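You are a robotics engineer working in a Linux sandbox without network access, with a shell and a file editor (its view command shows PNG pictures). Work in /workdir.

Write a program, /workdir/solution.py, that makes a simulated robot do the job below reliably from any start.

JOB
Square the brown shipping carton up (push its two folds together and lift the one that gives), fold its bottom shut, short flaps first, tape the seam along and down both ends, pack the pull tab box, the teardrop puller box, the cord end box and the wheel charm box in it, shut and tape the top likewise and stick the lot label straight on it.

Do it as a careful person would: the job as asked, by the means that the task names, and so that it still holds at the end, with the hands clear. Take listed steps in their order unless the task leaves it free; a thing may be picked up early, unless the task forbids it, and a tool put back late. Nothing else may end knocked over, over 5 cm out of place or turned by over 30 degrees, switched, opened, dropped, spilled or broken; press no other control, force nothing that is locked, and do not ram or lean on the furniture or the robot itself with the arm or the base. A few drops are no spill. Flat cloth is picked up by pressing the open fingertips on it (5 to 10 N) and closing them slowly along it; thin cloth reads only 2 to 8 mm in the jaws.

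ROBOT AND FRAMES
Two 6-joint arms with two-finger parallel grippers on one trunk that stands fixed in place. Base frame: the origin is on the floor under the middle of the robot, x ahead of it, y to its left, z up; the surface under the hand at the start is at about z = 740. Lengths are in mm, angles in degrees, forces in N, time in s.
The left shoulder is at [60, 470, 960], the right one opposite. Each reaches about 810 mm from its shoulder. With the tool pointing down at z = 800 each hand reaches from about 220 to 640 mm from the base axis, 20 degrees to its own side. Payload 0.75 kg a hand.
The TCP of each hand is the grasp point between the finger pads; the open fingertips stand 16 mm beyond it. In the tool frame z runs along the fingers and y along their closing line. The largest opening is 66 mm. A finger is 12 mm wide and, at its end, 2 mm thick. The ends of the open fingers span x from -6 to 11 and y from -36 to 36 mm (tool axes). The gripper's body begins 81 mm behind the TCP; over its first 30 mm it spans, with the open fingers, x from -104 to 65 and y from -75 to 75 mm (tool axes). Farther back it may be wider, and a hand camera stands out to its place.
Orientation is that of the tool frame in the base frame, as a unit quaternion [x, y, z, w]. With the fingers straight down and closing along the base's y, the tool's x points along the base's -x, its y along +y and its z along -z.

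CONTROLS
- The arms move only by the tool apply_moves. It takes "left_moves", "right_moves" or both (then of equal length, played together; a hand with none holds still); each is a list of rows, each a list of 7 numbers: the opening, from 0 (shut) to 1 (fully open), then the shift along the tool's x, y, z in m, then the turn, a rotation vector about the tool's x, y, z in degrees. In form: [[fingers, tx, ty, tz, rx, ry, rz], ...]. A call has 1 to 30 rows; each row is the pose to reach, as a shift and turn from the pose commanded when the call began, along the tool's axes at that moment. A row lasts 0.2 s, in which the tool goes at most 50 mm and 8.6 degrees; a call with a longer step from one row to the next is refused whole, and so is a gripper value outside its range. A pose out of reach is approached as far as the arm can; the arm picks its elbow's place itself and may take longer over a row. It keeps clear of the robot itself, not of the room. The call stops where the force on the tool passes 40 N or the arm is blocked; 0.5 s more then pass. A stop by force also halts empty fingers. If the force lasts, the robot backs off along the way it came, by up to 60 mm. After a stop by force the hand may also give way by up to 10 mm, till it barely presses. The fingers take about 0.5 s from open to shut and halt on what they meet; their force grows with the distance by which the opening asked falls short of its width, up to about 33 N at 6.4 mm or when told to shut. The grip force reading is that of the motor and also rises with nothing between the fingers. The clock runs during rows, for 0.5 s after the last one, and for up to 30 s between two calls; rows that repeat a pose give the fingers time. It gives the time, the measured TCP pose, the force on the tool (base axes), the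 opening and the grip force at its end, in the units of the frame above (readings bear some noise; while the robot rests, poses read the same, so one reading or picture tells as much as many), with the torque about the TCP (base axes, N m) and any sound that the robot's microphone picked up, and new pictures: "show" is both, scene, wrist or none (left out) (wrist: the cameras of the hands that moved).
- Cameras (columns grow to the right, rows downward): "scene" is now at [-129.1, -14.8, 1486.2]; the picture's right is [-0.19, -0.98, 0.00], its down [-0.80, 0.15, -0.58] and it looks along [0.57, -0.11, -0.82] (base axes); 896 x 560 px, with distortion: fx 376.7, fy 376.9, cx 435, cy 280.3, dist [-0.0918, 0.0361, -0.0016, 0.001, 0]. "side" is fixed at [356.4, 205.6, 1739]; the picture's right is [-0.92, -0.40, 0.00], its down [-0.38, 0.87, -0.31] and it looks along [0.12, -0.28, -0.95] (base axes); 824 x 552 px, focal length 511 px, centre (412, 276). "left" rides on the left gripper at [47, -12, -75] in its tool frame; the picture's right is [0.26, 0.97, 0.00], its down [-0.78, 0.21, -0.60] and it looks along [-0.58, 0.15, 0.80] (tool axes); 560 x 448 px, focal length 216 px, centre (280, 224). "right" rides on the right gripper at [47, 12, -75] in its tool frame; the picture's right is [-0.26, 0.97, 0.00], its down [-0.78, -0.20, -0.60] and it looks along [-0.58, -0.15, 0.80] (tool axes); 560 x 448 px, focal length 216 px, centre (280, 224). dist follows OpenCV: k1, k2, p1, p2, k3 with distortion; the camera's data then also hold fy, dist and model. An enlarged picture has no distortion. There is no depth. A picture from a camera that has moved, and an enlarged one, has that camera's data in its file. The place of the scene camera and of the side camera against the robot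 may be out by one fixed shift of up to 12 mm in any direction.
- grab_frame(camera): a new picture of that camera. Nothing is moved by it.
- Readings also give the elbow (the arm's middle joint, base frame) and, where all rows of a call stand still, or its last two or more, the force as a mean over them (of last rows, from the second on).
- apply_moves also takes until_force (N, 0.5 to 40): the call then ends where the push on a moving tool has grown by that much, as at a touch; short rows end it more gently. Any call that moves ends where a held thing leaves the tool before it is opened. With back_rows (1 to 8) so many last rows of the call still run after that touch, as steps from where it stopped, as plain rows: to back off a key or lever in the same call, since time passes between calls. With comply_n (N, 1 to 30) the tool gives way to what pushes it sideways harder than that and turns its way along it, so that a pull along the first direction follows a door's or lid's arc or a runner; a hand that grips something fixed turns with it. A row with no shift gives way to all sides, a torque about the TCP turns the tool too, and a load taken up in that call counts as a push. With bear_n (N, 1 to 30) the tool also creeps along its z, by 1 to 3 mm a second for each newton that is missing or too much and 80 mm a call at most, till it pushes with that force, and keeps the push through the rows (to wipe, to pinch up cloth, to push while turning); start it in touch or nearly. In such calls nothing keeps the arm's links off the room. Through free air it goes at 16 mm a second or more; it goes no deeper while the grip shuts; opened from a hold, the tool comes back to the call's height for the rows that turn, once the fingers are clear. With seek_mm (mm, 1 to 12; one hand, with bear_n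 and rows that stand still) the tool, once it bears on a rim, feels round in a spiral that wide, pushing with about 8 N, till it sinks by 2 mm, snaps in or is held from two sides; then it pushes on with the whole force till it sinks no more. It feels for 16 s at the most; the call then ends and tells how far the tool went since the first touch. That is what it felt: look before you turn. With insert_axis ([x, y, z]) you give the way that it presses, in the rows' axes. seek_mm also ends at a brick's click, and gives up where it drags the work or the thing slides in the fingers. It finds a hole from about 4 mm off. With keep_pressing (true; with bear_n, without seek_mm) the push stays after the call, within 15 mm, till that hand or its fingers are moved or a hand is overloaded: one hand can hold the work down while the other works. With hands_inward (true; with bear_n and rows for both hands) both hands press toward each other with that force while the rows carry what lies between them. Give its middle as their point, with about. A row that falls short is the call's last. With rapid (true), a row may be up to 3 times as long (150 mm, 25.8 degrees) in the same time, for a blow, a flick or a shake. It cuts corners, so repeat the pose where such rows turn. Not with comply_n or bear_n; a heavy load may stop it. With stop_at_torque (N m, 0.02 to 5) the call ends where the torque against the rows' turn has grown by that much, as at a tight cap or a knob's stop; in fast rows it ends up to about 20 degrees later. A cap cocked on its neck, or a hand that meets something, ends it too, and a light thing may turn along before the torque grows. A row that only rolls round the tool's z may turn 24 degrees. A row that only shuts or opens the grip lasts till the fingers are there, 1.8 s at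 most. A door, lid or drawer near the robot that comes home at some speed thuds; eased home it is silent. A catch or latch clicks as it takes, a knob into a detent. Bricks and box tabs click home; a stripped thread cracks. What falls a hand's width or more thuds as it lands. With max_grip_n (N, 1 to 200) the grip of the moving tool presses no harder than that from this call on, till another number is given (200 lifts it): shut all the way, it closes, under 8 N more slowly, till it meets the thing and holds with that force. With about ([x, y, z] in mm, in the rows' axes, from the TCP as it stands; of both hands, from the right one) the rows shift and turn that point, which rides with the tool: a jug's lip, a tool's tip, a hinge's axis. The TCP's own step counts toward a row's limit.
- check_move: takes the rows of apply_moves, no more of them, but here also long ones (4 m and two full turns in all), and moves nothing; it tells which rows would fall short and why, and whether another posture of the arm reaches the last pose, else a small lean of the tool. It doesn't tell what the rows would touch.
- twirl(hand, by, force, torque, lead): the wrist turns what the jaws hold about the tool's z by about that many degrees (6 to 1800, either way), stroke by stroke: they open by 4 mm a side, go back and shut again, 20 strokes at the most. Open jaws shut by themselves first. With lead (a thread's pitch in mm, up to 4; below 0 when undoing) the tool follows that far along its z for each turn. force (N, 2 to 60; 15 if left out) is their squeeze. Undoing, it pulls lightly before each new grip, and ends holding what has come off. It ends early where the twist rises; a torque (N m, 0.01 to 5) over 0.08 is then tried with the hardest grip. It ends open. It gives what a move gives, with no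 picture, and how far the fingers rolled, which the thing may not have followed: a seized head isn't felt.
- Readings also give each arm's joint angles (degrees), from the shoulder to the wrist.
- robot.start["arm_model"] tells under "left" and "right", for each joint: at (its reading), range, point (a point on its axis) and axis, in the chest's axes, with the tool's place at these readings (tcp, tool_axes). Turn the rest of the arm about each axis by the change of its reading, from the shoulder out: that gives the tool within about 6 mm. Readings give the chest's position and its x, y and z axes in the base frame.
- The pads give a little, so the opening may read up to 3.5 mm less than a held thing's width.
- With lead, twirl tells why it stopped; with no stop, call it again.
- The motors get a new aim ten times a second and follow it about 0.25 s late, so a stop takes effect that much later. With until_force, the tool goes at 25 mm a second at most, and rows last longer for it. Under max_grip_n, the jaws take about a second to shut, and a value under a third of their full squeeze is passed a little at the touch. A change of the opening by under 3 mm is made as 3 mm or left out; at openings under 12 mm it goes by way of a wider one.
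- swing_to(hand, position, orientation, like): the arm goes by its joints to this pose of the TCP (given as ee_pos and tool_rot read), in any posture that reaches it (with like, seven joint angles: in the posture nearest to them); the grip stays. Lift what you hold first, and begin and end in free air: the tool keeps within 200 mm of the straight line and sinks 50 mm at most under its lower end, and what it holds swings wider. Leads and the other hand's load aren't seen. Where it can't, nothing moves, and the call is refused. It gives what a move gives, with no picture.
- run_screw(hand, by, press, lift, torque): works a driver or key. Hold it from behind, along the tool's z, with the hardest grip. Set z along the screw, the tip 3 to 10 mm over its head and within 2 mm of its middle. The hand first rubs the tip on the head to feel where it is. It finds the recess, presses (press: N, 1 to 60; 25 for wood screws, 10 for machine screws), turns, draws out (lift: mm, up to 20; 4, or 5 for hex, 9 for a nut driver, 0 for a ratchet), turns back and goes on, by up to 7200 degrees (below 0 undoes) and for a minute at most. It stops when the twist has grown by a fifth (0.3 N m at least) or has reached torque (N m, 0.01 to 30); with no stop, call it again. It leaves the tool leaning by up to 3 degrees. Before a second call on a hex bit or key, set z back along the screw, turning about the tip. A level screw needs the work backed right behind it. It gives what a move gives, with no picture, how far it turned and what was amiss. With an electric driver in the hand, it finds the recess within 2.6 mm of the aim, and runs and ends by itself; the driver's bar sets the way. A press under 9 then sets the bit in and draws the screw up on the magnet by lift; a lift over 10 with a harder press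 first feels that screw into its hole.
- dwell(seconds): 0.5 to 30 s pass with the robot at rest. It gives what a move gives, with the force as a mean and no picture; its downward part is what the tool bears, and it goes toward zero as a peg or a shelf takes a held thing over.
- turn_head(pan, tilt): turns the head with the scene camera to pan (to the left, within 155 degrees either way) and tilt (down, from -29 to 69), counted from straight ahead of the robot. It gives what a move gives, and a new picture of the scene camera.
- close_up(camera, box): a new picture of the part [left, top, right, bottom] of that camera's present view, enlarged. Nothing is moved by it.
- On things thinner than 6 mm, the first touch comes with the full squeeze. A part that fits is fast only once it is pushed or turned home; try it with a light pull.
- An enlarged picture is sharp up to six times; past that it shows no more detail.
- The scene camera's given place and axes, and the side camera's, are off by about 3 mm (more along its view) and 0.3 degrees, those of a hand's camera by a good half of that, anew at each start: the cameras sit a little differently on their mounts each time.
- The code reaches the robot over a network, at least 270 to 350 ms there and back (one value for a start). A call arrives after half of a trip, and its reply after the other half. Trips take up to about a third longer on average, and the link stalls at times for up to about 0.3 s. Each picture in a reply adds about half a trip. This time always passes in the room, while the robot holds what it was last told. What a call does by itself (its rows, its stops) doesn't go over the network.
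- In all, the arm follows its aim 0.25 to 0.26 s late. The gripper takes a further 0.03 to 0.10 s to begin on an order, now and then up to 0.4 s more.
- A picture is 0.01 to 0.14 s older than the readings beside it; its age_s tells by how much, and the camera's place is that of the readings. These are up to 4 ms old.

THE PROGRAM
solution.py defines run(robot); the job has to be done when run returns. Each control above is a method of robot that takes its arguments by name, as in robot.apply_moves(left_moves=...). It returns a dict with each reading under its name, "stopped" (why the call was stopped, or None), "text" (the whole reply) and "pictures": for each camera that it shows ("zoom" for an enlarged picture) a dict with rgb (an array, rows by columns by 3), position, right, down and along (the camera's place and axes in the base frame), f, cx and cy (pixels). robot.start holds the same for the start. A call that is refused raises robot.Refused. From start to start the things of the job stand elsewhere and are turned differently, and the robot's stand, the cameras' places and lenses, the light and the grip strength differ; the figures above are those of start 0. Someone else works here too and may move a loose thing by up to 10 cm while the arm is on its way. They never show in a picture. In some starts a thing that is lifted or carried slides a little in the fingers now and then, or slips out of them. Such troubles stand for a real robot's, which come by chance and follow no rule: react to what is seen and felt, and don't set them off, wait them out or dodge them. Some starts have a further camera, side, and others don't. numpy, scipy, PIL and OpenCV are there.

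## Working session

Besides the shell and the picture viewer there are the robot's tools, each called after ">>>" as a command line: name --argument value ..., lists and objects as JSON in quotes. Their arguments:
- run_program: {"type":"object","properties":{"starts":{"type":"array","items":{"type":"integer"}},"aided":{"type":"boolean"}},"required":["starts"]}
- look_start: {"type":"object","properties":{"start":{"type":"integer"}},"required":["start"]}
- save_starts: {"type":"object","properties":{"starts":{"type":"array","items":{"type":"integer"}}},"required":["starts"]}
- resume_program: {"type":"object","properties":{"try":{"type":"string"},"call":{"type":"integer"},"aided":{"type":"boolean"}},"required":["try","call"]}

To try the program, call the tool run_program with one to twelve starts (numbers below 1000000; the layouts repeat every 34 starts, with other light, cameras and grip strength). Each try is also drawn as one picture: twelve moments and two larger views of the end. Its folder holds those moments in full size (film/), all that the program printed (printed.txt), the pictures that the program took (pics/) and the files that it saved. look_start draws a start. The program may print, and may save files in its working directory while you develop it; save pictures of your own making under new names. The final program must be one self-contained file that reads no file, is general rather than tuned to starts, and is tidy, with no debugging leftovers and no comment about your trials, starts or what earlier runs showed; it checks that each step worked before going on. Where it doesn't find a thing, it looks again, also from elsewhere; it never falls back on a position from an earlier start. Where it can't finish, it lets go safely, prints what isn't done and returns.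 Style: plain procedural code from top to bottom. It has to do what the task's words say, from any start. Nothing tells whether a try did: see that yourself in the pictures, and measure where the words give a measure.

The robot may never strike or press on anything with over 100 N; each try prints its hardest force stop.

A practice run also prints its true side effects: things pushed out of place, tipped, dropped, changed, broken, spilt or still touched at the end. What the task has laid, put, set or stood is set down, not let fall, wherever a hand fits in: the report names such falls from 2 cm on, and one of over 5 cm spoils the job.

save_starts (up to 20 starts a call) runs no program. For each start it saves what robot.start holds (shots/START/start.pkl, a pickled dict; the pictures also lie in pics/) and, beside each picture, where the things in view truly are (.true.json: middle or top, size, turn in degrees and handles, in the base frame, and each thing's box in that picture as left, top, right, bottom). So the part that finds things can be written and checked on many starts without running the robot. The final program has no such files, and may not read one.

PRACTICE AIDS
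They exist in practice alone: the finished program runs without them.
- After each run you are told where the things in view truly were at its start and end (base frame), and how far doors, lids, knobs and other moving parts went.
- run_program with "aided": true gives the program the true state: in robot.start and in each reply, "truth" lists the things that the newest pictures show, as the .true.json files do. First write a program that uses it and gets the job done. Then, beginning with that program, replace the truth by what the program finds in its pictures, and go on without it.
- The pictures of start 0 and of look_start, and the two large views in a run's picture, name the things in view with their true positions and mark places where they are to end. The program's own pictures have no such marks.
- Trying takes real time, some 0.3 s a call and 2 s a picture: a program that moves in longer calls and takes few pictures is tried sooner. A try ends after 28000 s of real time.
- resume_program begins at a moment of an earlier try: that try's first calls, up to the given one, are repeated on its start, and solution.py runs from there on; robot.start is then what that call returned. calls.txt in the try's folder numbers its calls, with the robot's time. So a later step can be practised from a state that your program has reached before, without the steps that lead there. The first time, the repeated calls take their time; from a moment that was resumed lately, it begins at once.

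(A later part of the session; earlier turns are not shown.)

```bash
cd /workdir; cat dev/prep.py
```

```text
# ---------------------------------------------------------------- making room

PLATE_FRONT, PLATE_TOP = 185, 846
HAND_BODY = np.vstack([block((-22, 30), (-75, 75), (-108, -81)), block([65], (-24, 24), (-95, -73)), block([-104], (-22, 22), (-140, -100))])
LIP_PLACES, HOOK_X = (0, 25, 50), -35


def outline(pose, xs, ys):
    """A rectangle on the table, by its corners in order."""
    return at(pose, [(xs[0], ys[0], 0), (xs[1], ys[0], 0), (xs[1], ys[1], 0), (xs[0], ys[1], 0)])[:, :2]


def apart(a, b):
    """The gap between two such rectangles; below zero they overlap."""
    gaps_found = []
    for one, other in ((a, b), (b, a)):
        normal = (np.roll(one, -1, 0) - one)[:, ::-1] * [1, -1]
        normal /= np.linalg.norm(normal, axis=1, keepdims=True)
        gaps_found.append(((other @ normal.T).min(0) - (one * normal).sum(1)).max())
    return max(gaps_found)


def feeder_outline():
    return outline(seen['label'], (-58, 88), (-61, 61))


def gun_outlines():
    return [outline(seen['tape gun'], *sides) for sides in (((-16, 92), (-30, 48)), ((-1, 77), (-45, 63)), ((-154, 0), (-31, -6)),
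                                                           ((-35, 155), (-64, 25)))]


def hook(pose, angle, out=0):
    """Place and orientation for the right finger that holds the right fold up while the walls stand at that angle."""
    fold = vec(HOOK_X, -110 - 150 * cosd(angle) - 4 * sind(angle), 744 + 150 * sind(angle) - 4 * cosd(angle))
    under, slope = np.interp(angle, [2, 25], [4, 14]), max(angle, 54)
    return (at(pose, fold + under * vec(0, cosd(slope), -sind(slope)) - out * vec(0, sind(slope), cosd(slope))),
            rz(pose[2]) @ rx(np.interp(angle, [60, 150], [30, 50])) @ DOWN)


def lip_hold(pose, x, y, z):
    """Place and orientation for the shut left fingers, leaning back so that the upper layer can rise past them."""
    return at(pose, [x, y, z]), rz(pose[2]) @ ry(-48) @ rx(-8) @ rz(-82) @ DOWN


def far_things():
    """Points of whatever stands behind the flat carton, told by its sharp edges."""
    x, y = seen['label'][:2]
    view = look('scene', block((x, x + 200), (y - 550, y), [TABLE]), 0)
    dy, dx = np.gradient(overhead(view, cv2.GaussianBlur(np.log(view['light']), (0, 0), 1.5), (x + 230, y - 320, 0), TABLE, 220, 2), 2)
    points = np.argwhere(np.hypot(dx, dy)[:, :90] > .025)[::5, ::-1] * 2.0 + [x + 10, y - 540]
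    known = [outline(seen['flat carton'], (-140, 145), (-280, 130)), outline(seen['tape gun'], (-160, 240), (-140, 80))]
    return vec([(x + 200, y)] + [p for p in points if all(cv2.pointPolygonTest(k.astype(np.float32), tuple(p), False) < 0 for k in known)])


def room_round(pose, ys, things, behind):
    """The gap between the carton, reaching that far to its right and left, and the other things."""
    beyond = (behind - pose[:2]) @ rz(pose[2])[:2, :2]
    return min(np.maximum(beyond[:, 0] - 122, beyond[:, 1] - ys[1] - 30).min(),
               *[apart(outline(pose, (-122, 122), ys), thing) for thing in things])


def lip_room(pose, y):
    return min(hand_room('left', *lip_hold(pose, -129, y, 746)), hand_room('left', *lip_hold(pose, -112, y, 744)))


def squaring_room(pose, front, things, behind):
    """The least room, in mm, that the arms, the table and the other things leave for squaring the carton at a pose."""
    return min(max(lip_room(pose, y) - y / 5 for y in LIP_PLACES), room_round(pose, (-262, 198), things, behind),
               555 - np.linalg.norm(at(pose, [HOOK_X, -170, 1000]) - arm['right']['shoulder']),
               at(pose, [(-125, -265, 0), (HOOK_X - 30, -373, 0)])[:, 0].min() - PLATE_FRONT,
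               at(pose, [(-140, 50, 0), (-125, 0, 0), (HOOK_X - 10, -275, 0)])[:, 0].min() - front,
               *[apart(outline(pose, (HOOK_X - 25, HOOK_X + 25), (-360, -260)), thing) for thing in things])


def squaring_pose(front, things, behind):
    """A pose with room for squaring, near to where the flat carton lies."""
    def merit(pose):
        return min(squaring_room(pose, front, things, behind), 15) - np.linalg.norm((pose - seen['flat carton']) * [1, 1, 3]) / 30

    best = max([seen['flat carton'], *block(range(400, 540, 20), range(-280, 0, 20), range(-36, 10, 9))], key=merit)
    for step in (10, 5):
        best = max(best + block(*[(-step, 0, step)] * 3) * [1, 1, .45], key=merit)
    return best


def drag_flat_carton(goal, front, things, behind):
    """Slides the flat carton to the goal under the right fingertips, round whatever is in the way."""
    def press(pose, z, push=(0, 0, 0)):
        return to(at(pose, [0, -120, z]), rz(pose[2]) @ DOWN, 1, push)

    def fits(pose, slack):
        return squaring_room(pose, front, things, behind) > min(squaring_room(goal, front, things, behind), 12) - slack

    def path(detour):
        middle = (pose + goal) / 2 + detour * [1, 1, (goal - pose)[2] / 100]
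        return [between(a, b, f) for a, b in ((pose, middle), (middle, goal)) for f in (1 / 3, 2 / 3, 1)]

    arm['right']['contact'] = TIP
    for _ in range(4):
        pose = find('flat carton')
        if fits(pose, 5):
            return
        way = path(max(block(*[range(-60, 61, 30)] * 3), key=lambda detour: sum(
            min(room_round(p, (-260, 110), things, behind), 6) for p in path(detour)) - np.linalg.norm(detour) / 20))
        go('right', via('right', *press(pose, 860)[:3]))
        if moved(pose, find('flat carton')) > 6:
            continue
        go('right', press(pose, 765), step=25)
        go('right', [press(pose, 749), press(pose, 749, -5 * UP), to()], step=5)
        pulls = [3 * unit(at(b, [0, -120, 0]) - at(a, [0, -120, 0]) + UP) - 5 * UP for a, b in zip([pose] + way, way)]
        go('right', [press(p, 749, pull) for p, pull in zip(way, pulls)] + [to(), to(), to(push=-2 * UP)], step=8, turn=2.5)
        go('right', [press(goal, 753), press(goal, 765), press(goal, 900)], step=25)
        seen['flat carton'] = goal
        flat_report('dragged', goal)
    if not fits(find('flat carton'), 15):
        raise Trouble('the flat carton could not be slid to a free place')


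# ---------------------------------------------------------------- boxes

def box_outline(pose):
    return outline(pose, (-45, 45), (-26, 26))


def box_grip(pose, floor, lean, low, tilt=0):
    """Place and orientation of fingertips that hold a box that low, leaning along it, with the box rocked on an edge by tilt."""
    edge = 26 * np.sign(tilt)
    return (at(pose, vec(0, -edge, floor) + rx(tilt) @ [15 - (lean - 20) * .8, edge, low]),
            rz(pose[2]) @ rx(tilt) @ ry(-lean) @ DOWN)


def hand_room(h, p, R):
    """The room, in mm, that a fingertip pose leaves to the robot's base plate and to the end of the arm's easy reach."""
    body = (HAND_BODY - TIP) @ R.T + p
    return min(np.maximum(body[:, 0] - PLATE_FRONT, body[:, 2] - PLATE_TOP).min(),
               570 - np.linalg.norm(p - 216 * R[:, 2] - arm[h]['shoulder']))


def strain(h, p, R):
    """How awkward a pose of the fingertips is for the arm; under 100 it is easy."""
    cramped = 8 * max(0, 10 - hand_room(h, p, R))
    if cramped > 300:
        return 1000
    p = p - R @ TIP
    q, miss = inverse(h, p, R, posture(h, p, R))
    return (cramped + 50 * miss + abs(q[5]) / 2 + abs(q[3]) / 4 + 5 * max(0, 30 - q[4])
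            + 10 * max(0, abs(q[3]) - 150, abs(q[5]) - 150))


def finger_room(name, pose):
    """The gap that the open fingers round a box leave to the other boxes and the feeder."""
    others = [box_outline(seen[other]) for other in BOXES if other != name and other in seen]
    return min([apart(outline(pose, (-12, 28), (-39, 39)), other) for other in others]
               + [apart(outline(pose, (-25, 20), (-52, 52)), feeder_outline())])


def easiest_grip(name, pose, leans=(20,), tilts=(0,)):
    """How awkward the best grip on a box is, and that grip: the box's pose (maybe turned by half), lean and tilt."""
    grips = [(strain('left', *box_grip(way, TABLE + 10, lean, 10, tilt)) + 12 * max(0, 6 - finger_room(name, way))
              + lean - 20 + 2.5 * abs(tilt), way, lean, tilt) for way in (pose, pose + [0, 0, 180]) for lean in leans for tilt in tilts]
    return min(grips, key=lambda grip: grip[0])


def take_box(name, low, height, leans=(20,), tilts=(0,)):
    """Picks a box up by its long sides and lifts it by that height."""
    a = arm['left']
    a['contact'] = TIP
    grip = []

    def place_over(pose):
        grip[:] = easiest_grip(name, pose, leans, tilts)[1:]
        p, R = box_grip(grip[0], TABLE, grip[1], 10, grip[2])
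        return p - 85 * R[:, 2], R

    pose = hover(name, 'left', place_over)
    was, lean, tilt = grip
    box_report('hover', name, was, pose)
    pose = vec(*pose[:2], was[2] + upper_side(pose[2] - was[2]))
    p, R = box_grip(pose, TABLE, lean, low, tilt)
    p, out = p + .45 * tilt * rz(pose[2])[:, 1], rz(pose[2]) @ rx(tilt) @ UP
    go('left', to(p + (46 - low) * out, R))
    settle('left')
    go('left', [to(p)] + SHUT_JAWS + [to(), to()], step=10, max_grip_n=14)
    if not 46 < a['width'] < 56 + abs(tilt) / 4:
        raise Trouble(f'the {name} was not gripped')
    a['holds'] = name
    go('left', [to(p + 15 * UP), to(p + height * UP)], step=20)
    box_report('lifted', name)


def put_box(pose, floor, clear, lean, low, tilt=0):
    """Sets the held box down there, from that height; tilted, it lands on one edge and rocks flat."""
    p, R = box_grip(pose, floor, lean, low, tilt)
    above, out = vec(p[0], p[1], clear), rz(pose[2]) @ rx(tilt) @ UP
    go('left', via('left', above, R))
    settle('left')
    box_report('above', arm['left']['holds'])
    go('left', [to(p + 18 * UP)], step=15)
    go('left', [to(p + UP), to()], step=5)
    arm['left']['holds'] = None
    go('left', [to(p + 2 * UP, g=.92), to(), to(), to(p + 25 * out), to(above + 9 * (out - UP))], step=20)
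    go('left', to(g=1), max_grip_n=200)


def parking_room(pose, zones):
    return min(apart(box_outline(pose), zone) for zone in zones)


def park_box(name, zones, edges):
    """Takes a box out of the zones that the work needs, to a free place on the left."""
    pose, tilts = find(name), (0, -10, 10, -20, 20)
    if parking_room(pose, zones) > 0 and easiest_grip(name, pose)[0] < 170:
        return
    lean = easiest_grip(name, pose, (20, 35), tilts)[2]
    others = [box_outline(seen[other]) for other in BOXES if other != name] + [feeder_outline()]
    for place in sorted(block(range(290, 620, 6), range(200, 480, 10), [90]), key=lambda place: place[0] + abs(place[1] - 290) / 3):
        corners = box_outline(place)
        if (corners[:, 0].min() > edges[0] + 5 and corners[:, 1].max() < edges[1] - 5 and parking_room(place, zones) > 5
                and parking_room(place, others) > 24 and easiest_grip(name, place, [lean])[0] < 150):
            break
    else:
        raise Trouble(f'there is no place for the {name}')
    passing = min(apart(outline(between(pose, place, f), (-50, 50), (-50, 50)), feeder_outline()) for f in (0, .2, .4, .6, .8))
    height = 62 if passing > 15 else 98
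    take_box(name, 10, height, [lean], tilts)
    put_box(easiest_grip(name, place, [lean])[1], TABLE, TABLE + 12 + height, lean, 10)
    seen[name] = place
    box_report('parked', name, place)
    go('left', to(vec(*aim('left')[:2], 860)))
    if parking_room(find(name, 'left'), zones) < -5:
        raise Trouble(f'the {name} is still in the way')


def park_boxes(goal, edges):
    """Parks the boxes on the left, clear of the work and of the carton as it is squared at the goal."""
    zones = [outline((0, 0, 0), (0, x), (-400, y)) for x, y in ((900, 150), (470, 228))] + [outline(goal, (-130, 130), (0, 200))]
    waiting = list(BOXES)
    while waiting:
        name = max(waiting, key=lambda name: min(finger_room(name, seen[name]), 8) + seen[name][1] / 100)
        attempt(park_box, name, zones, edges)
        waiting.remove(name)
    rest('left')


# ---------------------------------------------------------------- squaring

def tube(shape):
    """The opened carton on its side: shape is its pose and the angle of its end walls."""
    base = block((-120, 120), np.array([-1, 1]) * (111 + 3 * sind(shape[3])), [741])
    return [at(shape, np.vstack([base, base + [0, -150 * cosd(shape[3]), 4 + 152 * sind(shape[3])]]))]


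def follow_tube():
    """Looks again at the lying carton, flat or opened, and gives its pose."""
    if seen['tube'][3] > 10:
        seen['tube'] = see_carton(tube, [15, 15, 8, 15], seen['tube'])
    else:
        pose = glance('flat carton', 'scene', seen['tube'][:3])
        require(pose is not None, 'the flat carton is not where it was')
        seen['tube'] = np.r_[pose, 2]
    return seen['tube'][:3]


def hold_lip(pose, y):
    """Presses the left fingers on the narrow lip by which the carton's lower layer stands out."""
    go('left', to(*lip_hold(pose, -129, y + 15, 762)), step=20)
    go('left', to(*lip_hold(pose, -129, y + 15, 750)), step=5)
    if not feel({'left': -UP}, hold=2):
        raise Trouble('the table was not felt')
    table, lift, ahead = point('left')[2], 6.5, rz(pose[2])[:, 0]
    for _ in range(4):
        go('left', [to(*lip_hold(pose, -129, y + 15, table + lift + 7), push=SLACK), to(), to(*lip_hold(pose, -128, y, table + lift)), to()], step=5)
        settle('left')
        go('left', [to(*lip_hold(pose, -116, y, table + lift)), to(*lip_hold(pose, -113, y, table + lift - 3))], step=3)
        note('lip in', y, point('left')[2] - table)
        feel({'left': unit(.35 * ahead - UP)}, hold=5)
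        height = point('left')[2] - table
        note('lip', table, lift, height)
        if 2 < height < 6:
            go('left', [to(push=2 * ahead - 10 * UP), to()])
            if lag('left')[2] < 3:
                return
        lift += -2 if height > 6 else 1
        go('left', to(aim('left') + 12 * UP - 8 * ahead, push=SLACK))
        pose = follow_tube()
    raise Trouble('the lip of the carton was not felt')


def square_carton(goal, front, things, behind):
    """Holds the left fold's side down, pushes the right fold toward it and lifts that until the carton stays square."""
    if 'tube' in seen:
        rest(*HANDS)
        seen['tube'] = see_carton(tube, [30, 30, 15, 15], *[np.r_[seen['tube'][:3], angle] for angle in (3, 30, 55, 80)])
        seen['flat carton'] = seen['tube'][:3]
    if 'tube' not in seen or seen['tube'][3] <= 10:
        drag_flat_carton(goal, front, things, behind)
        seen['tube'] = np.r_[seen['flat carton'], 2]
    arm['left']['contact'], arm['right']['contact'] = vec(6, 2, 16), vec(2.5, -33, 16)
    pose, angle = seen['tube'][:3], seen['tube'][3]
    y = max(LIP_PLACES, key=lambda y: min(lip_room(pose, y), 18) - y / 8)
    fold, R = hook(pose, angle)
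    beside = -22 * rz(pose[2])[:, 1]
    move(via('left', *lip_hold(pose, -135, y + 40, 850), 0), via('right', fold + beside + 105 * UP, R, 1))
    require(moved(pose, follow_tube()) < 6, 'the carton was moved')
    hold_lip(pose, y)
    pose, low = follow_tube(), 0
    ahead, across, _ = rz(pose[2]).T

    def sweep(angles, push):
        go('right', [to(hook(pose, a)[0] + low, hook(pose, a)[1], push=push * across) for a in angles], step=10)

    if angle > 10:
        go('right', to(hook(pose, angle)[0] + beside), step=15)
    else:
        go('right', [to(at(pose, [HOOK_X, -272, 765]))], step=20)
        go('right', [to(at(pose, [HOOK_X, -272, 750]))], step=5)
        feel({'right': -UP}, hold=2)
        low, angle = (point('right')[2] - TABLE) * UP, 40
        go('right', to(hook(pose, 2, -1)[0] + low, push=1.5 * across), step=3)
        sweep(range(5, 41, 5), 1)
        flat_report('40')
        seen['tube'][3] = angle
        follow_tube()
        if seen['tube'][3] < 28:
            sweep(range(35, 4, -5), 0)
            raise Trouble('the carton did not open')
    for _ in range(5):
        pose = seen['tube'][:3]
        sweep(np.linspace(angle, 139, 16), 1)
        flat_report('top')
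        sweep(np.linspace(139, 72, 12), 0)
        flat_report('rest')
        seen['tube'][3], angle = 86, 72
        follow_tube()
        require(seen['tube'][3] < 100, 'the carton caught on the hand')
        if seen['tube'][3] > 85.5:
            break
    else:
        raise Trouble('the carton does not stay square')
    move([to(push=SLACK), to(aim('left') - 10 * ahead + 12 * UP), to(lip_hold(pose, -150, y + 60, 900)[0])],
         [to(), to(aim('right') - 25 * across + 25 * UP), to(aim('right') - 60 * across + 100 * UP)])
    rest('left')


def stand_carton_up(goal):
    """Pinches the upper flap of the carton's bottom and stands the carton on its head at the goal."""
    def pinch(Q, middle, bend=0, back=0):
        R = ry(bend) @ axes([cosd(30), sind(30), 0], -UP)
        return middle + Q @ ([-46, 0, 76.5] + ry(bend) @ [-62, 0, 0] - back * R[:, 2]), Q @ R

    a = arm['right']
    a['contact'] = PAD
    shape = seen['tube'] = see_carton(tube, [40, 40, 20, 5], seen['tube'])
    lying, middle = rz(shape[2]), at(shape, [0, -75 * cosd(shape[3]), 818])
    p, R = pinch(lying, middle, 15, 45)
    go('right', via('right', p + 60 * UP, R, .8) + [to(p - 4 * UP)])
    if moved(shape, see_carton(tube, [30, 30, 15, 5], shape)) > 12:
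        raise Trouble('the carton was moved')
    go('right', [to(pinch(lying, middle, 15)[0] - 8 * UP), to(g=.4), to(*pinch(lying, middle, 15), 0), to(), to(), to()], step=15)
    if a['width'] < .8:
        raise Trouble("the carton's flap was not gripped")
    a['holds'] = 'carton'
    go('right', to(*pinch(lying, middle + 25 * UP, 5)), step=10)
    upright, halfway = rz(goal[2]) @ ry(90), vec(goal[0], middle[1], 862)
    turn = rotvec(upright @ lying.T)
    go('right', [to(*pinch(rot(turn * f) @ lying, between(middle, halfway, f) + (10 + 40 * sind(162 * f)) * UP)) for f in (.25, .5, .75, 1)]
       + [to(*pinch(upright, vec(*goal[:2], 880)))], step=25, turn=5)
    go('right', [to(*pinch(upright, vec(*goal[:2], 859))), to()], step=6)
    a['holds'] = None
    go('right', [to(g=.6), to(), to(), to(aim('right') - 55 * a['R'][:, 2])], step=15)
    stand_at(goal)
    carton['top'] = BOTTOM
    rest('right')
    locate(FLAP)
```

```bash
cd /workdir; cat dev/vision.py dev/find.py
```

```text
# ---------------------------------------------------------------- pictures

eyes = {}


def mount_eye(camera, picture):
    """Notes a camera's lens and its place: on its hand, or in the base frame for the scene camera."""
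    p, R = arm[camera]['read'] if camera in arm else (np.zeros(3), np.eye(3))
    eyes[camera] = dict(camera=camera, position=R.T @ (vec(picture['position']) - p), f=picture['f'],
                        axes=R.T @ np.column_stack([picture[k] for k in ('right', 'down', 'along')]),
                        centre=vec(picture['cx'], picture['cy']), size=vec(picture['rgb'].shape[1::-1]))


def project(view, points):
    local = (vec(points) - view['position']) @ view['axes']
    return local[:, :2] / np.maximum(local[:, 2:], 20) * view['f'] + view['centre']


def cast(view, pixels, z):
    """Where the lines of sight through these pixels meet the level z."""
    rays = np.column_stack([(pixels - view['centre']) / view['f'], np.ones(len(pixels))]) @ view['axes'].T
    return view['position'] + rays * ((z - view['position'][2]) / np.minimum(rays[:, 2], -.01))[:, None]


def look(camera, points, margin=25):
    """An enlarged picture round these points (margin in mm), with its hues and the camera's true pose."""
    view = dict(eyes[camera])
    if camera in arm:
        p, R = arm[camera]['at'], arm[camera]['facing']
        view.update(position=p + R @ view['position'], axes=R @ view['axes'])
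    pixels = project(view, points)
    margin *= view['f'] / np.linalg.norm(np.mean(points, 0) - view['position'])
    box = np.r_[np.clip(pixels.min(0) - margin, 0, view['size'] - 40), np.clip(pixels.max(0) + margin, 40, view['size'])]
    return develop(view, bot.close_up(camera=camera, box=[int(v) for v in box])['pictures']['zoom'])


def develop(view, picture):
    rgb = cv2.GaussianBlur(picture['rgb'].astype(np.float32), (0, 0), 1) + 4
    r, g, b = np.moveaxis(rgb, 2, 0)
    view.update(f=picture['f'], centre=vec(picture['cx'], picture['cy']), red=np.log(r / g), warm=np.log(g / b),
                light=rgb.mean(2), brown=r - b, white=np.log(b))
    view['rgb'] = picture['rgb']  # dbg
    return view


def hue(view, name):
    """The pixels that show card (taped or not), or one of the plain colours."""
    red, warm, light = view['red'], view['warm'], view['light']
    return {'card': (red > .04) & (red < .6) & (warm > .2) & (red < warm + .05) & (light > 35),
            'orange': (red > .2) & (warm > .62) & (red < warm - .2),
            'yellow': (red > -.08) & (red < .27) & (warm > .72),
            'green': (red < -.4) & (warm > .2),
            'red': (red > .55) & (warm < .5),
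            'pink': (red > .2) & (red > warm + .1) & (light > 22),
            'grey': (np.abs(red + .07) < .1) & (np.abs(warm - .07) < .13) & (light > 60)}[name]


def morph(mask, how, size):
    return cv2.morphologyEx(mask.astype(np.uint8), how, cv2.getStructuringElement(cv2.MORPH_ELLIPSE, (int(size) | 1,) * 2)) > 0


def block(xs, ys, zs):
    return vec([(x, y, z) for x in xs for y in ys for z in zs])


def disc(x, y, radius, zs):
    return vec([(x + radius * cosd(a), y + radius * sind(a), z) for a in range(0, 360, 15) for z in zs])


def at(pose, points):
    """Points shifted and turned by a pose (x, y, yaw)."""
    return vec(points) @ rz(pose[2]).T + [pose[0], pose[1], 0]


def placed(pose, parts):
    return [at(pose, part) for part in parts]


def cover(view, parts):
    """The pixels that these convex parts would cover."""
    mask = np.zeros(view['light'].shape, np.uint8)
    for part in parts:
        cv2.fillConvexPoly(mask, cv2.convexHull(np.clip(project(view, part), -5000, 5000).astype(np.int32)), 1)
    return mask > 0


def outlines(mask, least=150):
    """The outlines of a mask's patches, largest first."""
    tidy = morph(morph(mask, cv2.MORPH_OPEN, 3), cv2.MORPH_CLOSE, 5)
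    found = cv2.findContours(tidy.astype(np.uint8), cv2.RETR_EXTERNAL, cv2.CHAIN_APPROX_NONE)[0]
    return [c[:, 0] for c in sorted(found, key=cv2.contourArea, reverse=True) if cv2.contourArea(c) > least]


def patches(view, mask, z):
    """The mask's patches as rectangles on the level z: (x, y, yaw of the long side, length, width)."""
    found = []
    for line in outlines(mask):
        centre, sides, yaw = cv2.minAreaRect(cast(view, line + .5, z)[:, :2].astype(np.float32))
        found.append(vec(*centre, yaw + 90 * (sides[0] < sides[1]), max(sides), min(sides)))
    return found


def rim(view, mask, parts):
    """Edge pixels of the mask's patches that lie mostly on these parts, without those next to the dark robot."""
    expected = cover(view, parts)
    found = [np.zeros((0, 2), int)]
    if (mask & expected).sum() > 200:
        hidden = morph(~mask & (view['light'] < .62 * np.median(view['light'][mask & expected])), cv2.MORPH_OPEN, 13)
        hidden = morph(hidden, cv2.MORPH_DILATE, 11)
        hidden[:3], hidden[-3:], hidden[:, :3], hidden[:, -3:] = True, True, True, True
        for line in outlines(mask):
            patch = cv2.fillPoly(np.zeros(mask.shape, np.uint8), [line], 1) > 0
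            if (patch & expected).sum() > .35 * min(patch.sum(), expected.sum()):
                found.append(line[~hidden[line[:, 1], line[:, 0]]])
    return np.vstack(found)[::4] + .5


def gaps(view, edge, parts):
    """How far (about in mm) each edge pixel lies outside the silhouette of these convex parts."""
    each = []
    for part in parts:
        pixels = project(view, part)
        hull = pixels[cv2.convexHull(pixels.astype(np.float32), returnPoints=False)[:, 0]]
        normal = (np.roll(hull, -1, 0) - hull)[:, ::-1] * [1, -1]
        normal /= np.linalg.norm(normal, axis=1, keepdims=True) + 1e-9
        each.append((edge @ normal.T - (hull * normal).sum(1)).max(1))
    return (np.min(each, 0) + .5) * np.linalg.norm(parts[0][0] - view['position']) / view['f']


def fit(misses, guess, spread, scales=(20, 12, 12, 8, 6, 4, 3, 2, 2, 1.5, 1, 1, 1, 1)):
    """Least squares that heeds outliers less and less, and stays within about spread of the guess."""
    x, spread = vec(guess), vec(spread)
    for scale in scales:
        r = misses(x)
        J = np.column_stack([(misses(x + d) - r) * 1000 for d in np.eye(len(x)) / 1000])
        weight = .12 / (scale ** 2 + r ** 2)
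        x = x - np.linalg.solve(J.T @ (J * weight[:, None]) + np.diag(spread ** -2), J.T @ (weight * r) + (x - guess) / spread ** 2)
    return x


def overhead(view, image, pose, z, radius, scale):
    """The image as seen from above on the level z: a square round the pose, with its columns along the pose's x."""
    lens = vec([view['f'], 0, view['centre'][0] - .5], [0, view['f'], view['centre'][1] - .5], [0, 0, 1])
    plane = np.column_stack([scale * rz(pose[2])[:, :2], at(pose, [-radius, -radius, z]) - view['position']])
    return cv2.warpPerspective(image.astype(np.float32), lens @ view['axes'].T @ plane, (int(2 * radius / scale) + 1,) * 2,
                               flags=cv2.INTER_LINEAR | cv2.WARP_INVERSE_MAP, borderMode=cv2.BORDER_REPLICATE)


def bright_rectangle(view, image, size, z, near, reach, scale, yaws):
    """The pose within reach at which a level rectangle is brighter than its surroundings on all four sides, and how clearly."""
    soft = cv2.GaussianBlur(image.astype(np.float32), (0, 0), max(scale, 1) * view['f'] / np.linalg.norm(vec(*near[:2], z) - view['position']))
    a, b = np.round(vec(size) / 2 / scale).astype(int)
    rim_width = max(a, b) + 2
    radius = reach + rim_width * scale
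    best = None, -1
    for yaw in yaws:
        dy, dx = np.gradient(overhead(view, soft, (*near[:2], yaw), z, radius, scale), scale)
        steep = np.hypot(dx, dy) + .02 / scale
        ends, sides = cv2.blur(dx / steep, (1, 2 * b - 3)), cv2.blur(dy / steep, (2 * a - 3, 1))
        edges = vec([np.roll(ends, a, 1), -np.roll(ends, -a, 1), np.roll(sides, b, 0), -np.roll(sides, -b, 0)])
        score = (edges.min(0) + edges.mean(0) / 2)[rim_width:-rim_width, rim_width:-rim_width] / 1.5
        j, i = np.unravel_index(score.argmax(), score.shape)
        if score[j, i] > best[1]:
            best = vec(*at((*near[:2], yaw), [i * scale - reach, j * scale - reach, 0])[:2], yaw), score[j, i]
    return best


# ---------------------------------------------------------------- finding things

BOXES = {'pull tab box': 'yellow', 'teardrop puller box': 'green', 'cord end box': None, 'wheel charm box': 'red'}
BOX_HEIGHT, LABEL_LEVEL = 34, 815
RESTS = {'left': vec(240, 520, 1040), 'right': vec(240, -520, 1040)}

# The flat carton: x across its folds, y to the left; its upper layer bulges a little.
FLAT_CARTON = [np.column_stack([part[:, :2], np.interp(part[:, 1], [-260, -40, 110], [751.2, 752, 744.2])]) for part in (
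    block((-45.5, 45.5), (-260.7, -40, 110.5), [0]), block((-117.2, 117.2), (-257.3, -40, 106), [0]),
    block((-120.7, 120.7), (-257.3, -43), [0]))] + [block((-120.7, 120.7), (-107, 106), [743.6])]

# The red parts of the tape gun, x from its handle to its roller.
GUN_HUB, GUN_HANDLE = disc(37.5, 9, 36.5, [793]), block((-150, -22), (-28.3, -8.6), (754, 781))

seen = {}


def square(near, reach):
    return block((near[0] - reach, near[0] + reach), (near[1] - reach, near[1] + reach), (TABLE, TABLE + 60))


def upper_side(yaw):
    return (yaw + 90) % 180 - 90


def card(view, parts):
    """The pixels of bare card, without the table's tint beside it."""
    mask = hue(view, 'card') & (view['warm'] < .62)
    inside = mask & cover(view, parts)
    return mask & (view['brown'] > .55 * np.median(view['brown'][inside])) if inside.any() else mask


def outline_pose(view, mask, parts_at, guess, spread):
    """The pose that puts the silhouette of parts_at(pose) on the mask's edge, and the share of the edge that agrees."""
    edge = rim(view, mask, parts_at(guess))
    if len(edge) < 30:
        return guess, 0
    pose = fit(lambda x: gaps(view, edge, parts_at(x)), guess, spread)
    return pose, np.mean(np.abs(gaps(view, edge, parts_at(pose))) < 2.5)


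def shifted(pose, x, y):
    return vec(*at(pose, [x, y, 0])[:2], pose[2])


def spot_flat_carton(view, near, reach):
    solid = morph(morph(hue(view, 'card') & (view['warm'] < .62), cv2.MORPH_CLOSE, 5), cv2.MORPH_OPEN, view['f'] / 25)
    guesses = [shifted((x, y, upper_side(yaw + 90)), 0, 75) for x, y, yaw, length, width in patches(view, solid, TABLE + 8)
               if 320 < length < 470 and 200 < width < 330]
    for guess in guesses + [near] * (len(near) == 3):
        mask = card(view, placed(guess, FLAT_CARTON))
        pose, share = outline_pose(view, mask, lambda x: placed(x, FLAT_CARTON), guess, [50, 50, 20])
        if share > .5:
            return pose


def spot_gun(view, near, reach):
    red = hue(view, 'red')
    found = patches(view, red, TABLE + 45)
    guesses = [shifted((*hub[:2], np.degrees(np.arctan2(*(hub - handle)[1::-1])) - 12), -38, -9)
               for hub in found if 55 < hub[4] <= hub[3] < 100
               for handle in found if 90 < handle[3] < 190 and handle[4] < 65 and 100 < np.linalg.norm(handle[:2] - hub[:2]) < 165]
    for guess in guesses + [near] * (len(near) == 3):
        pose, share = outline_pose(view, red, lambda x: placed(x, [GUN_HUB, GUN_HANDLE]), guess, [30, 30, 15])
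        if share > .5:
            return pose


def spot_rectangle(view, size, z, near, reach, yaws):
    pose, clear = bright_rectangle(view, view['white'], size, z, near, reach, 2, yaws)
    if clear > .4:
        pose, clear = bright_rectangle(view, view['white'], size, z, pose, 5, .5, pose[2] + np.arange(-4, 4.1, .5))
        return pose if clear > .4 else None


def spot_label(view, near, reach):
    return spot_rectangle(view, (114, 76), LABEL_LEVEL, near, reach, range(-60, 61, 4))


def spot_box(view, near, reach, colour):
    """A coloured box is told by its colour and placed by its label; the white one by its top or its label."""
    if colour:
        tries = [((77, 39), patch, 24) for patch in patches(view, hue(view, colour), TABLE + 22)
                 if 70 < patch[3] < 140 and 40 < patch[4] < 110]
    else:
        tries = [((90, 52), near, reach), ((77, 39), near, reach)]
        coloured = [cv2.convexHull(line) for other in filter(None, BOXES.values()) for line in outlines(hue(view, other))]
        cv2.fillPoly(view['white'], [hull for hull in coloured if len(view['white']) ** 2 / 4 > cv2.contourArea(hull)], 3.5)
        stroke = 4 * view['f'] / np.linalg.norm(vec(*near[:2], TABLE) - view['position'])
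        view['white'] = cv2.morphologyEx(view['white'], cv2.MORPH_CLOSE, np.ones((int(stroke) | 1,) * 2))
    for size, place, reach in tries:
        pose = spot_rectangle(view, size, TABLE + BOX_HEIGHT, place, reach, range(0, 180, 4))
        if pose is not None:
            return pose


# For each thing: how to spot it, its radius, and the middle and reach of the part of the table where it belongs.
THINGS = {'flat carton': (spot_flat_carton, 290, (450, -150), 200), 'tape gun': (spot_gun, 190, (480, -500), 200),
          'label': (spot_label, 80, (600, 120), 240),
          **{name: (partial(spot_box, colour=colour), 65, (420, 200), 300) for name, colour in BOXES.items()}}


def rest(*hands):
    hands = [h for h in hands if np.linalg.norm(aim(h) - RESTS[h]) > 30]
    if hands:
        move(**{h: [to(vec(*aim(h)[:2], max(aim(h)[2], 1000)))] for h in hands})
        move(**{h: via(h, RESTS[h], DOWN) for h in hands})


def gaze(h, p, target, roll=0):
    """Way points that take a hand to p with its camera on the target."""
    return via(h, p, axes(target - p, np.cross(UP, p - arm[h]['shoulder'])) @ rz(roll) @ ry(22)) + [to()]


def glance(name, camera, near):
    """The pose of a thing in a close view of the place near, or None."""
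    spot, radius = THINGS[name][:2]
    return None if near is None else spot(look(camera, square(near, radius), 10), near, 16)


def find(name, hand=None):
    """The pose (x, y, yaw) of a thing on the table: where it was, elsewhere, with the arms out of the way, or from a hand."""
    spot, radius, home, reach = THINGS[name]
    free = [h for h in HANDS if not arm[h]['holds'] and not arm[h]['push'].any()]

    def still(camera):
        pose = glance(name, camera, seen.get(name))
        return pose if pose is not None and moved(seen[name], pose) < 15 else None

    def anywhere(camera):
        return glance(name, camera, spot(look(camera, square(home, reach + radius / 2), 0), home, reach))

    def sightings():
        yield from map(still, [hand, 'scene'] if hand else ['scene'])
        note('search', name)
        rest(*free)
        yield still('scene')
        yield anywhere('scene')
        for h in sorted(free, key=lambda h: abs(RESTS[h][1] - home[1])):
            go(h, gaze(h, (RESTS[h] + vec(*home, 1060)) / 2, vec(*home, TABLE)))
            pose = anywhere(h)
            rest(h)
            yield pose

    for pose in sightings():
        if pose is not None:
            seen[name] = pose
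            return pose
    raise Trouble(f'the {name} was not found')


def moved(was, now):
    """About how far, in mm, a thing has moved between two poses."""
    return np.hypot(np.linalg.norm(now[:2] - was[:2]), upper_side(now[2] - was[2]))


def hover(name, h, place_over, g=1):
    """Takes a hand to place_over(pose of a thing), until the thing is seen to stay there. Gives its pose."""
    pose, stayed = find(name), False
    for _ in range(4):
        p, R = place_over(pose)
        level = max(aim(h)[2], p[2] + 40)
        go(h, to(vec(*aim(h)[:2], level)))
        go(h, via(h, vec(*p[:2], min(level, max(p[2] + 40, 950))), R, g) + [to(p), to()])
        if not stayed:
            was, pose = pose, find(name, h)
            stayed = moved(was, pose) < 12
        if stayed and np.linalg.norm(aim(h) - p) < 1:
            return pose
    raise Trouble(f'the {name} does not stay in its place')


def see_carton(parts_at, spread, *guesses):
    """The opened carton's pose and shape from its silhouette: near one of the guesses, or else all round the best."""
    view = look('scene', np.vstack([part for guess in guesses for part in parts_at(guess)]), 120)
    mask = hue(view, 'card')
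    edge = rim(view, mask, [part for guess in guesses for part in parts_at(guess)])

    def fitted(start):
        near = edge[np.abs(gaps(view, edge, parts_at(start))) < 30]
        shape = fit(lambda x: gaps(view, near, parts_at(x)), start, spread, (12, 8, 6, 4, 3, 2, 2, 1.5, 1.5, 1.5))
        whole = len(outlines(cover(view, parts_at(start)))[0]) / 4
        return np.sum(np.abs(gaps(view, edge, parts_at(shape))) < 2.5) / whole, shape, start

    support, shape, guess = max(map(fitted, guesses), key=lambda found: found[0])
    if support < .5:
        others = [fitted(guess + np.r_[shift, 0]) for shift in block(*[range(-80, 81, 40)] * 2, (-18, 0, 18))]
        support, shape, _ = max([(support + .1, shape, guess)] + others, key=lambda found: found[0])
    noteview('carton', view, mask, parts_at(shape), shape, support, guess)
    require(support > .4, 'the carton does not look as it should')
    return shape


def table_edges():
    """The x of the table's front edge and the y of its left edge."""
    view = look('scene', block((170, 750), (-400, 620), [TABLE]), 0)
    top = overhead(view, np.log(view['light']), (450, 150, 0), TABLE, 450, 3)
    ahead = np.percentile(top[:210, :140], 85, axis=0)
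    front = 3 * np.flatnonzero((ahead < np.median(ahead[-30:]) - .4) | (np.arange(140) < 73))[-1] + 3
    bare = overhead(view, (view['warm'] < .3) & (view['light'] > 55), (450, 150, 0), TABLE, 450, 3)
    return front, 310 + 3 * np.r_[bare[204:274, front // 3 + 20:front // 3 + 110].mean(1) < .4, True].argmax()


# ---------------------------------------------------------------- calibration

# Places and rolls from which each hand's camera views the flat carton.
VIEWS = {'left': [(280, 70, 990, 20), (380, 30, 940, 30), (440, 30, 940, 50), (460, 80, 930, -40), (340, 170, 910, -50),
                  (410, 100, 990, -130), (450, 30, 1020, -160)],
         'right': [(280, -480, 950, -40), (440, -340, 1010, -110), (330, -300, 990, -110), (370, -260, 970, -30),
                   (400, -340, 920, 60), (410, -280, 930, 90), (380, -360, 980, 140)]}

# Unknowns: the carton's pose; each camera's shift and turn on its mount; each arm's joint offsets and shift.
UNKNOWNS = {'scene': slice(3, 9), 'left': slice(9, 24), 'right': slice(24, 39)}
SPREADS = np.r_[[50] * 3, [7] * 3, [.3] * 3, ([1.7] * 3 + [.17] * 3 + [3] * 6 + [6] * 3) * 2]


def sighting(camera, pose):
    """The flat carton's edge in a new picture, and the arm's readings with it."""
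    parts = placed(pose, FLAT_CARTON)
    view = look(camera, at(pose, block((-122, 122), (-260, 110), [TABLE + 6])), 50)
    shot = dict(camera=camera, f=view['f'], centre=view['centre'], edge=rim(view, card(view, parts), parts))
    if camera in arm:
        shot.update(read=arm[camera]['read'], q=vec(latest[camera + '_joint angles'])[JOINTS])
    return shot


def sighting_gaps(shots, x):
    parts, each = placed(x[:3], FLAT_CARTON), []
    for shot in shots:
        camera, error = shot['camera'], x[UNKNOWNS[shot['camera']]]
        p, R = np.zeros(3), np.eye(3)
        if camera in arm:
            (p0, R0, _, _), (p1, R1, _, _) = forward(camera, shot['q']), forward(camera, shot['q'] + error[6:12])
            p, R = shot['read'][0] + p1 - p0 + error[12:], R1 @ R0.T @ shot['read'][1]
        view = dict(shot, position=p + R @ (eyes[camera]['position'] + error[:3]), axes=R @ rot(error[3:6]) @ eyes[camera]['axes'])
        each.append(gaps(view, shot['edge'], parts))
    return each


def calibrate():
    """Brings both arms and all cameras into one frame by viewing the flat carton from many sides."""
    for _ in range(3):
        pose = find('flat carton')
        shots = [sighting('scene', pose)]
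        for places in zip(*VIEWS.values()):
            move(*[gaze(h, vec(place[:3]), at(pose, [0, -75, TABLE]), place[3]) for h, place in zip(HANDS, places)])
            shots += [sighting(h, pose) for h in HANDS]
        rest(*HANDS)
        if moved(pose, find('flat carton')) > 2:
            continue
        shots = [shot for shot in shots if len(shot['edge']) > 30]
        x = fit(lambda x: np.concatenate(sighting_gaps(shots, x)), np.r_[pose, np.zeros(36)], SPREADS,
                (20, 12, 12, 8, 6, 4, 3, 2, 2, 1.5) + (1,) * 10)
        good = [shot['camera'] for shot, gap in zip(shots, sighting_gaps(shots, x)) if np.median(np.abs(gap)) < 1.5]
        note('calibrated', x, [np.median(np.abs(gap)) for gap in sighting_gaps(shots, x)])
        if 'scene' in good and all(good.count(h) >= 5 for h in HANDS):
            break
    else:
        raise Trouble('the arms and cameras could not be calibrated')
    for camera, eye in eyes.items():
        error = x[UNKNOWNS[camera]]
        eye.update(position=eye['position'] + error[:3], axes=rot(error[3:6]) @ eye['axes'])
        if camera in arm:
            arm[camera].update(offset=error[6:12], shift=error[12:])
    take_readings(dict(latest))
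    for h in HANDS:
        restart(h)
    seen['flat carton'] = x[:3]
```

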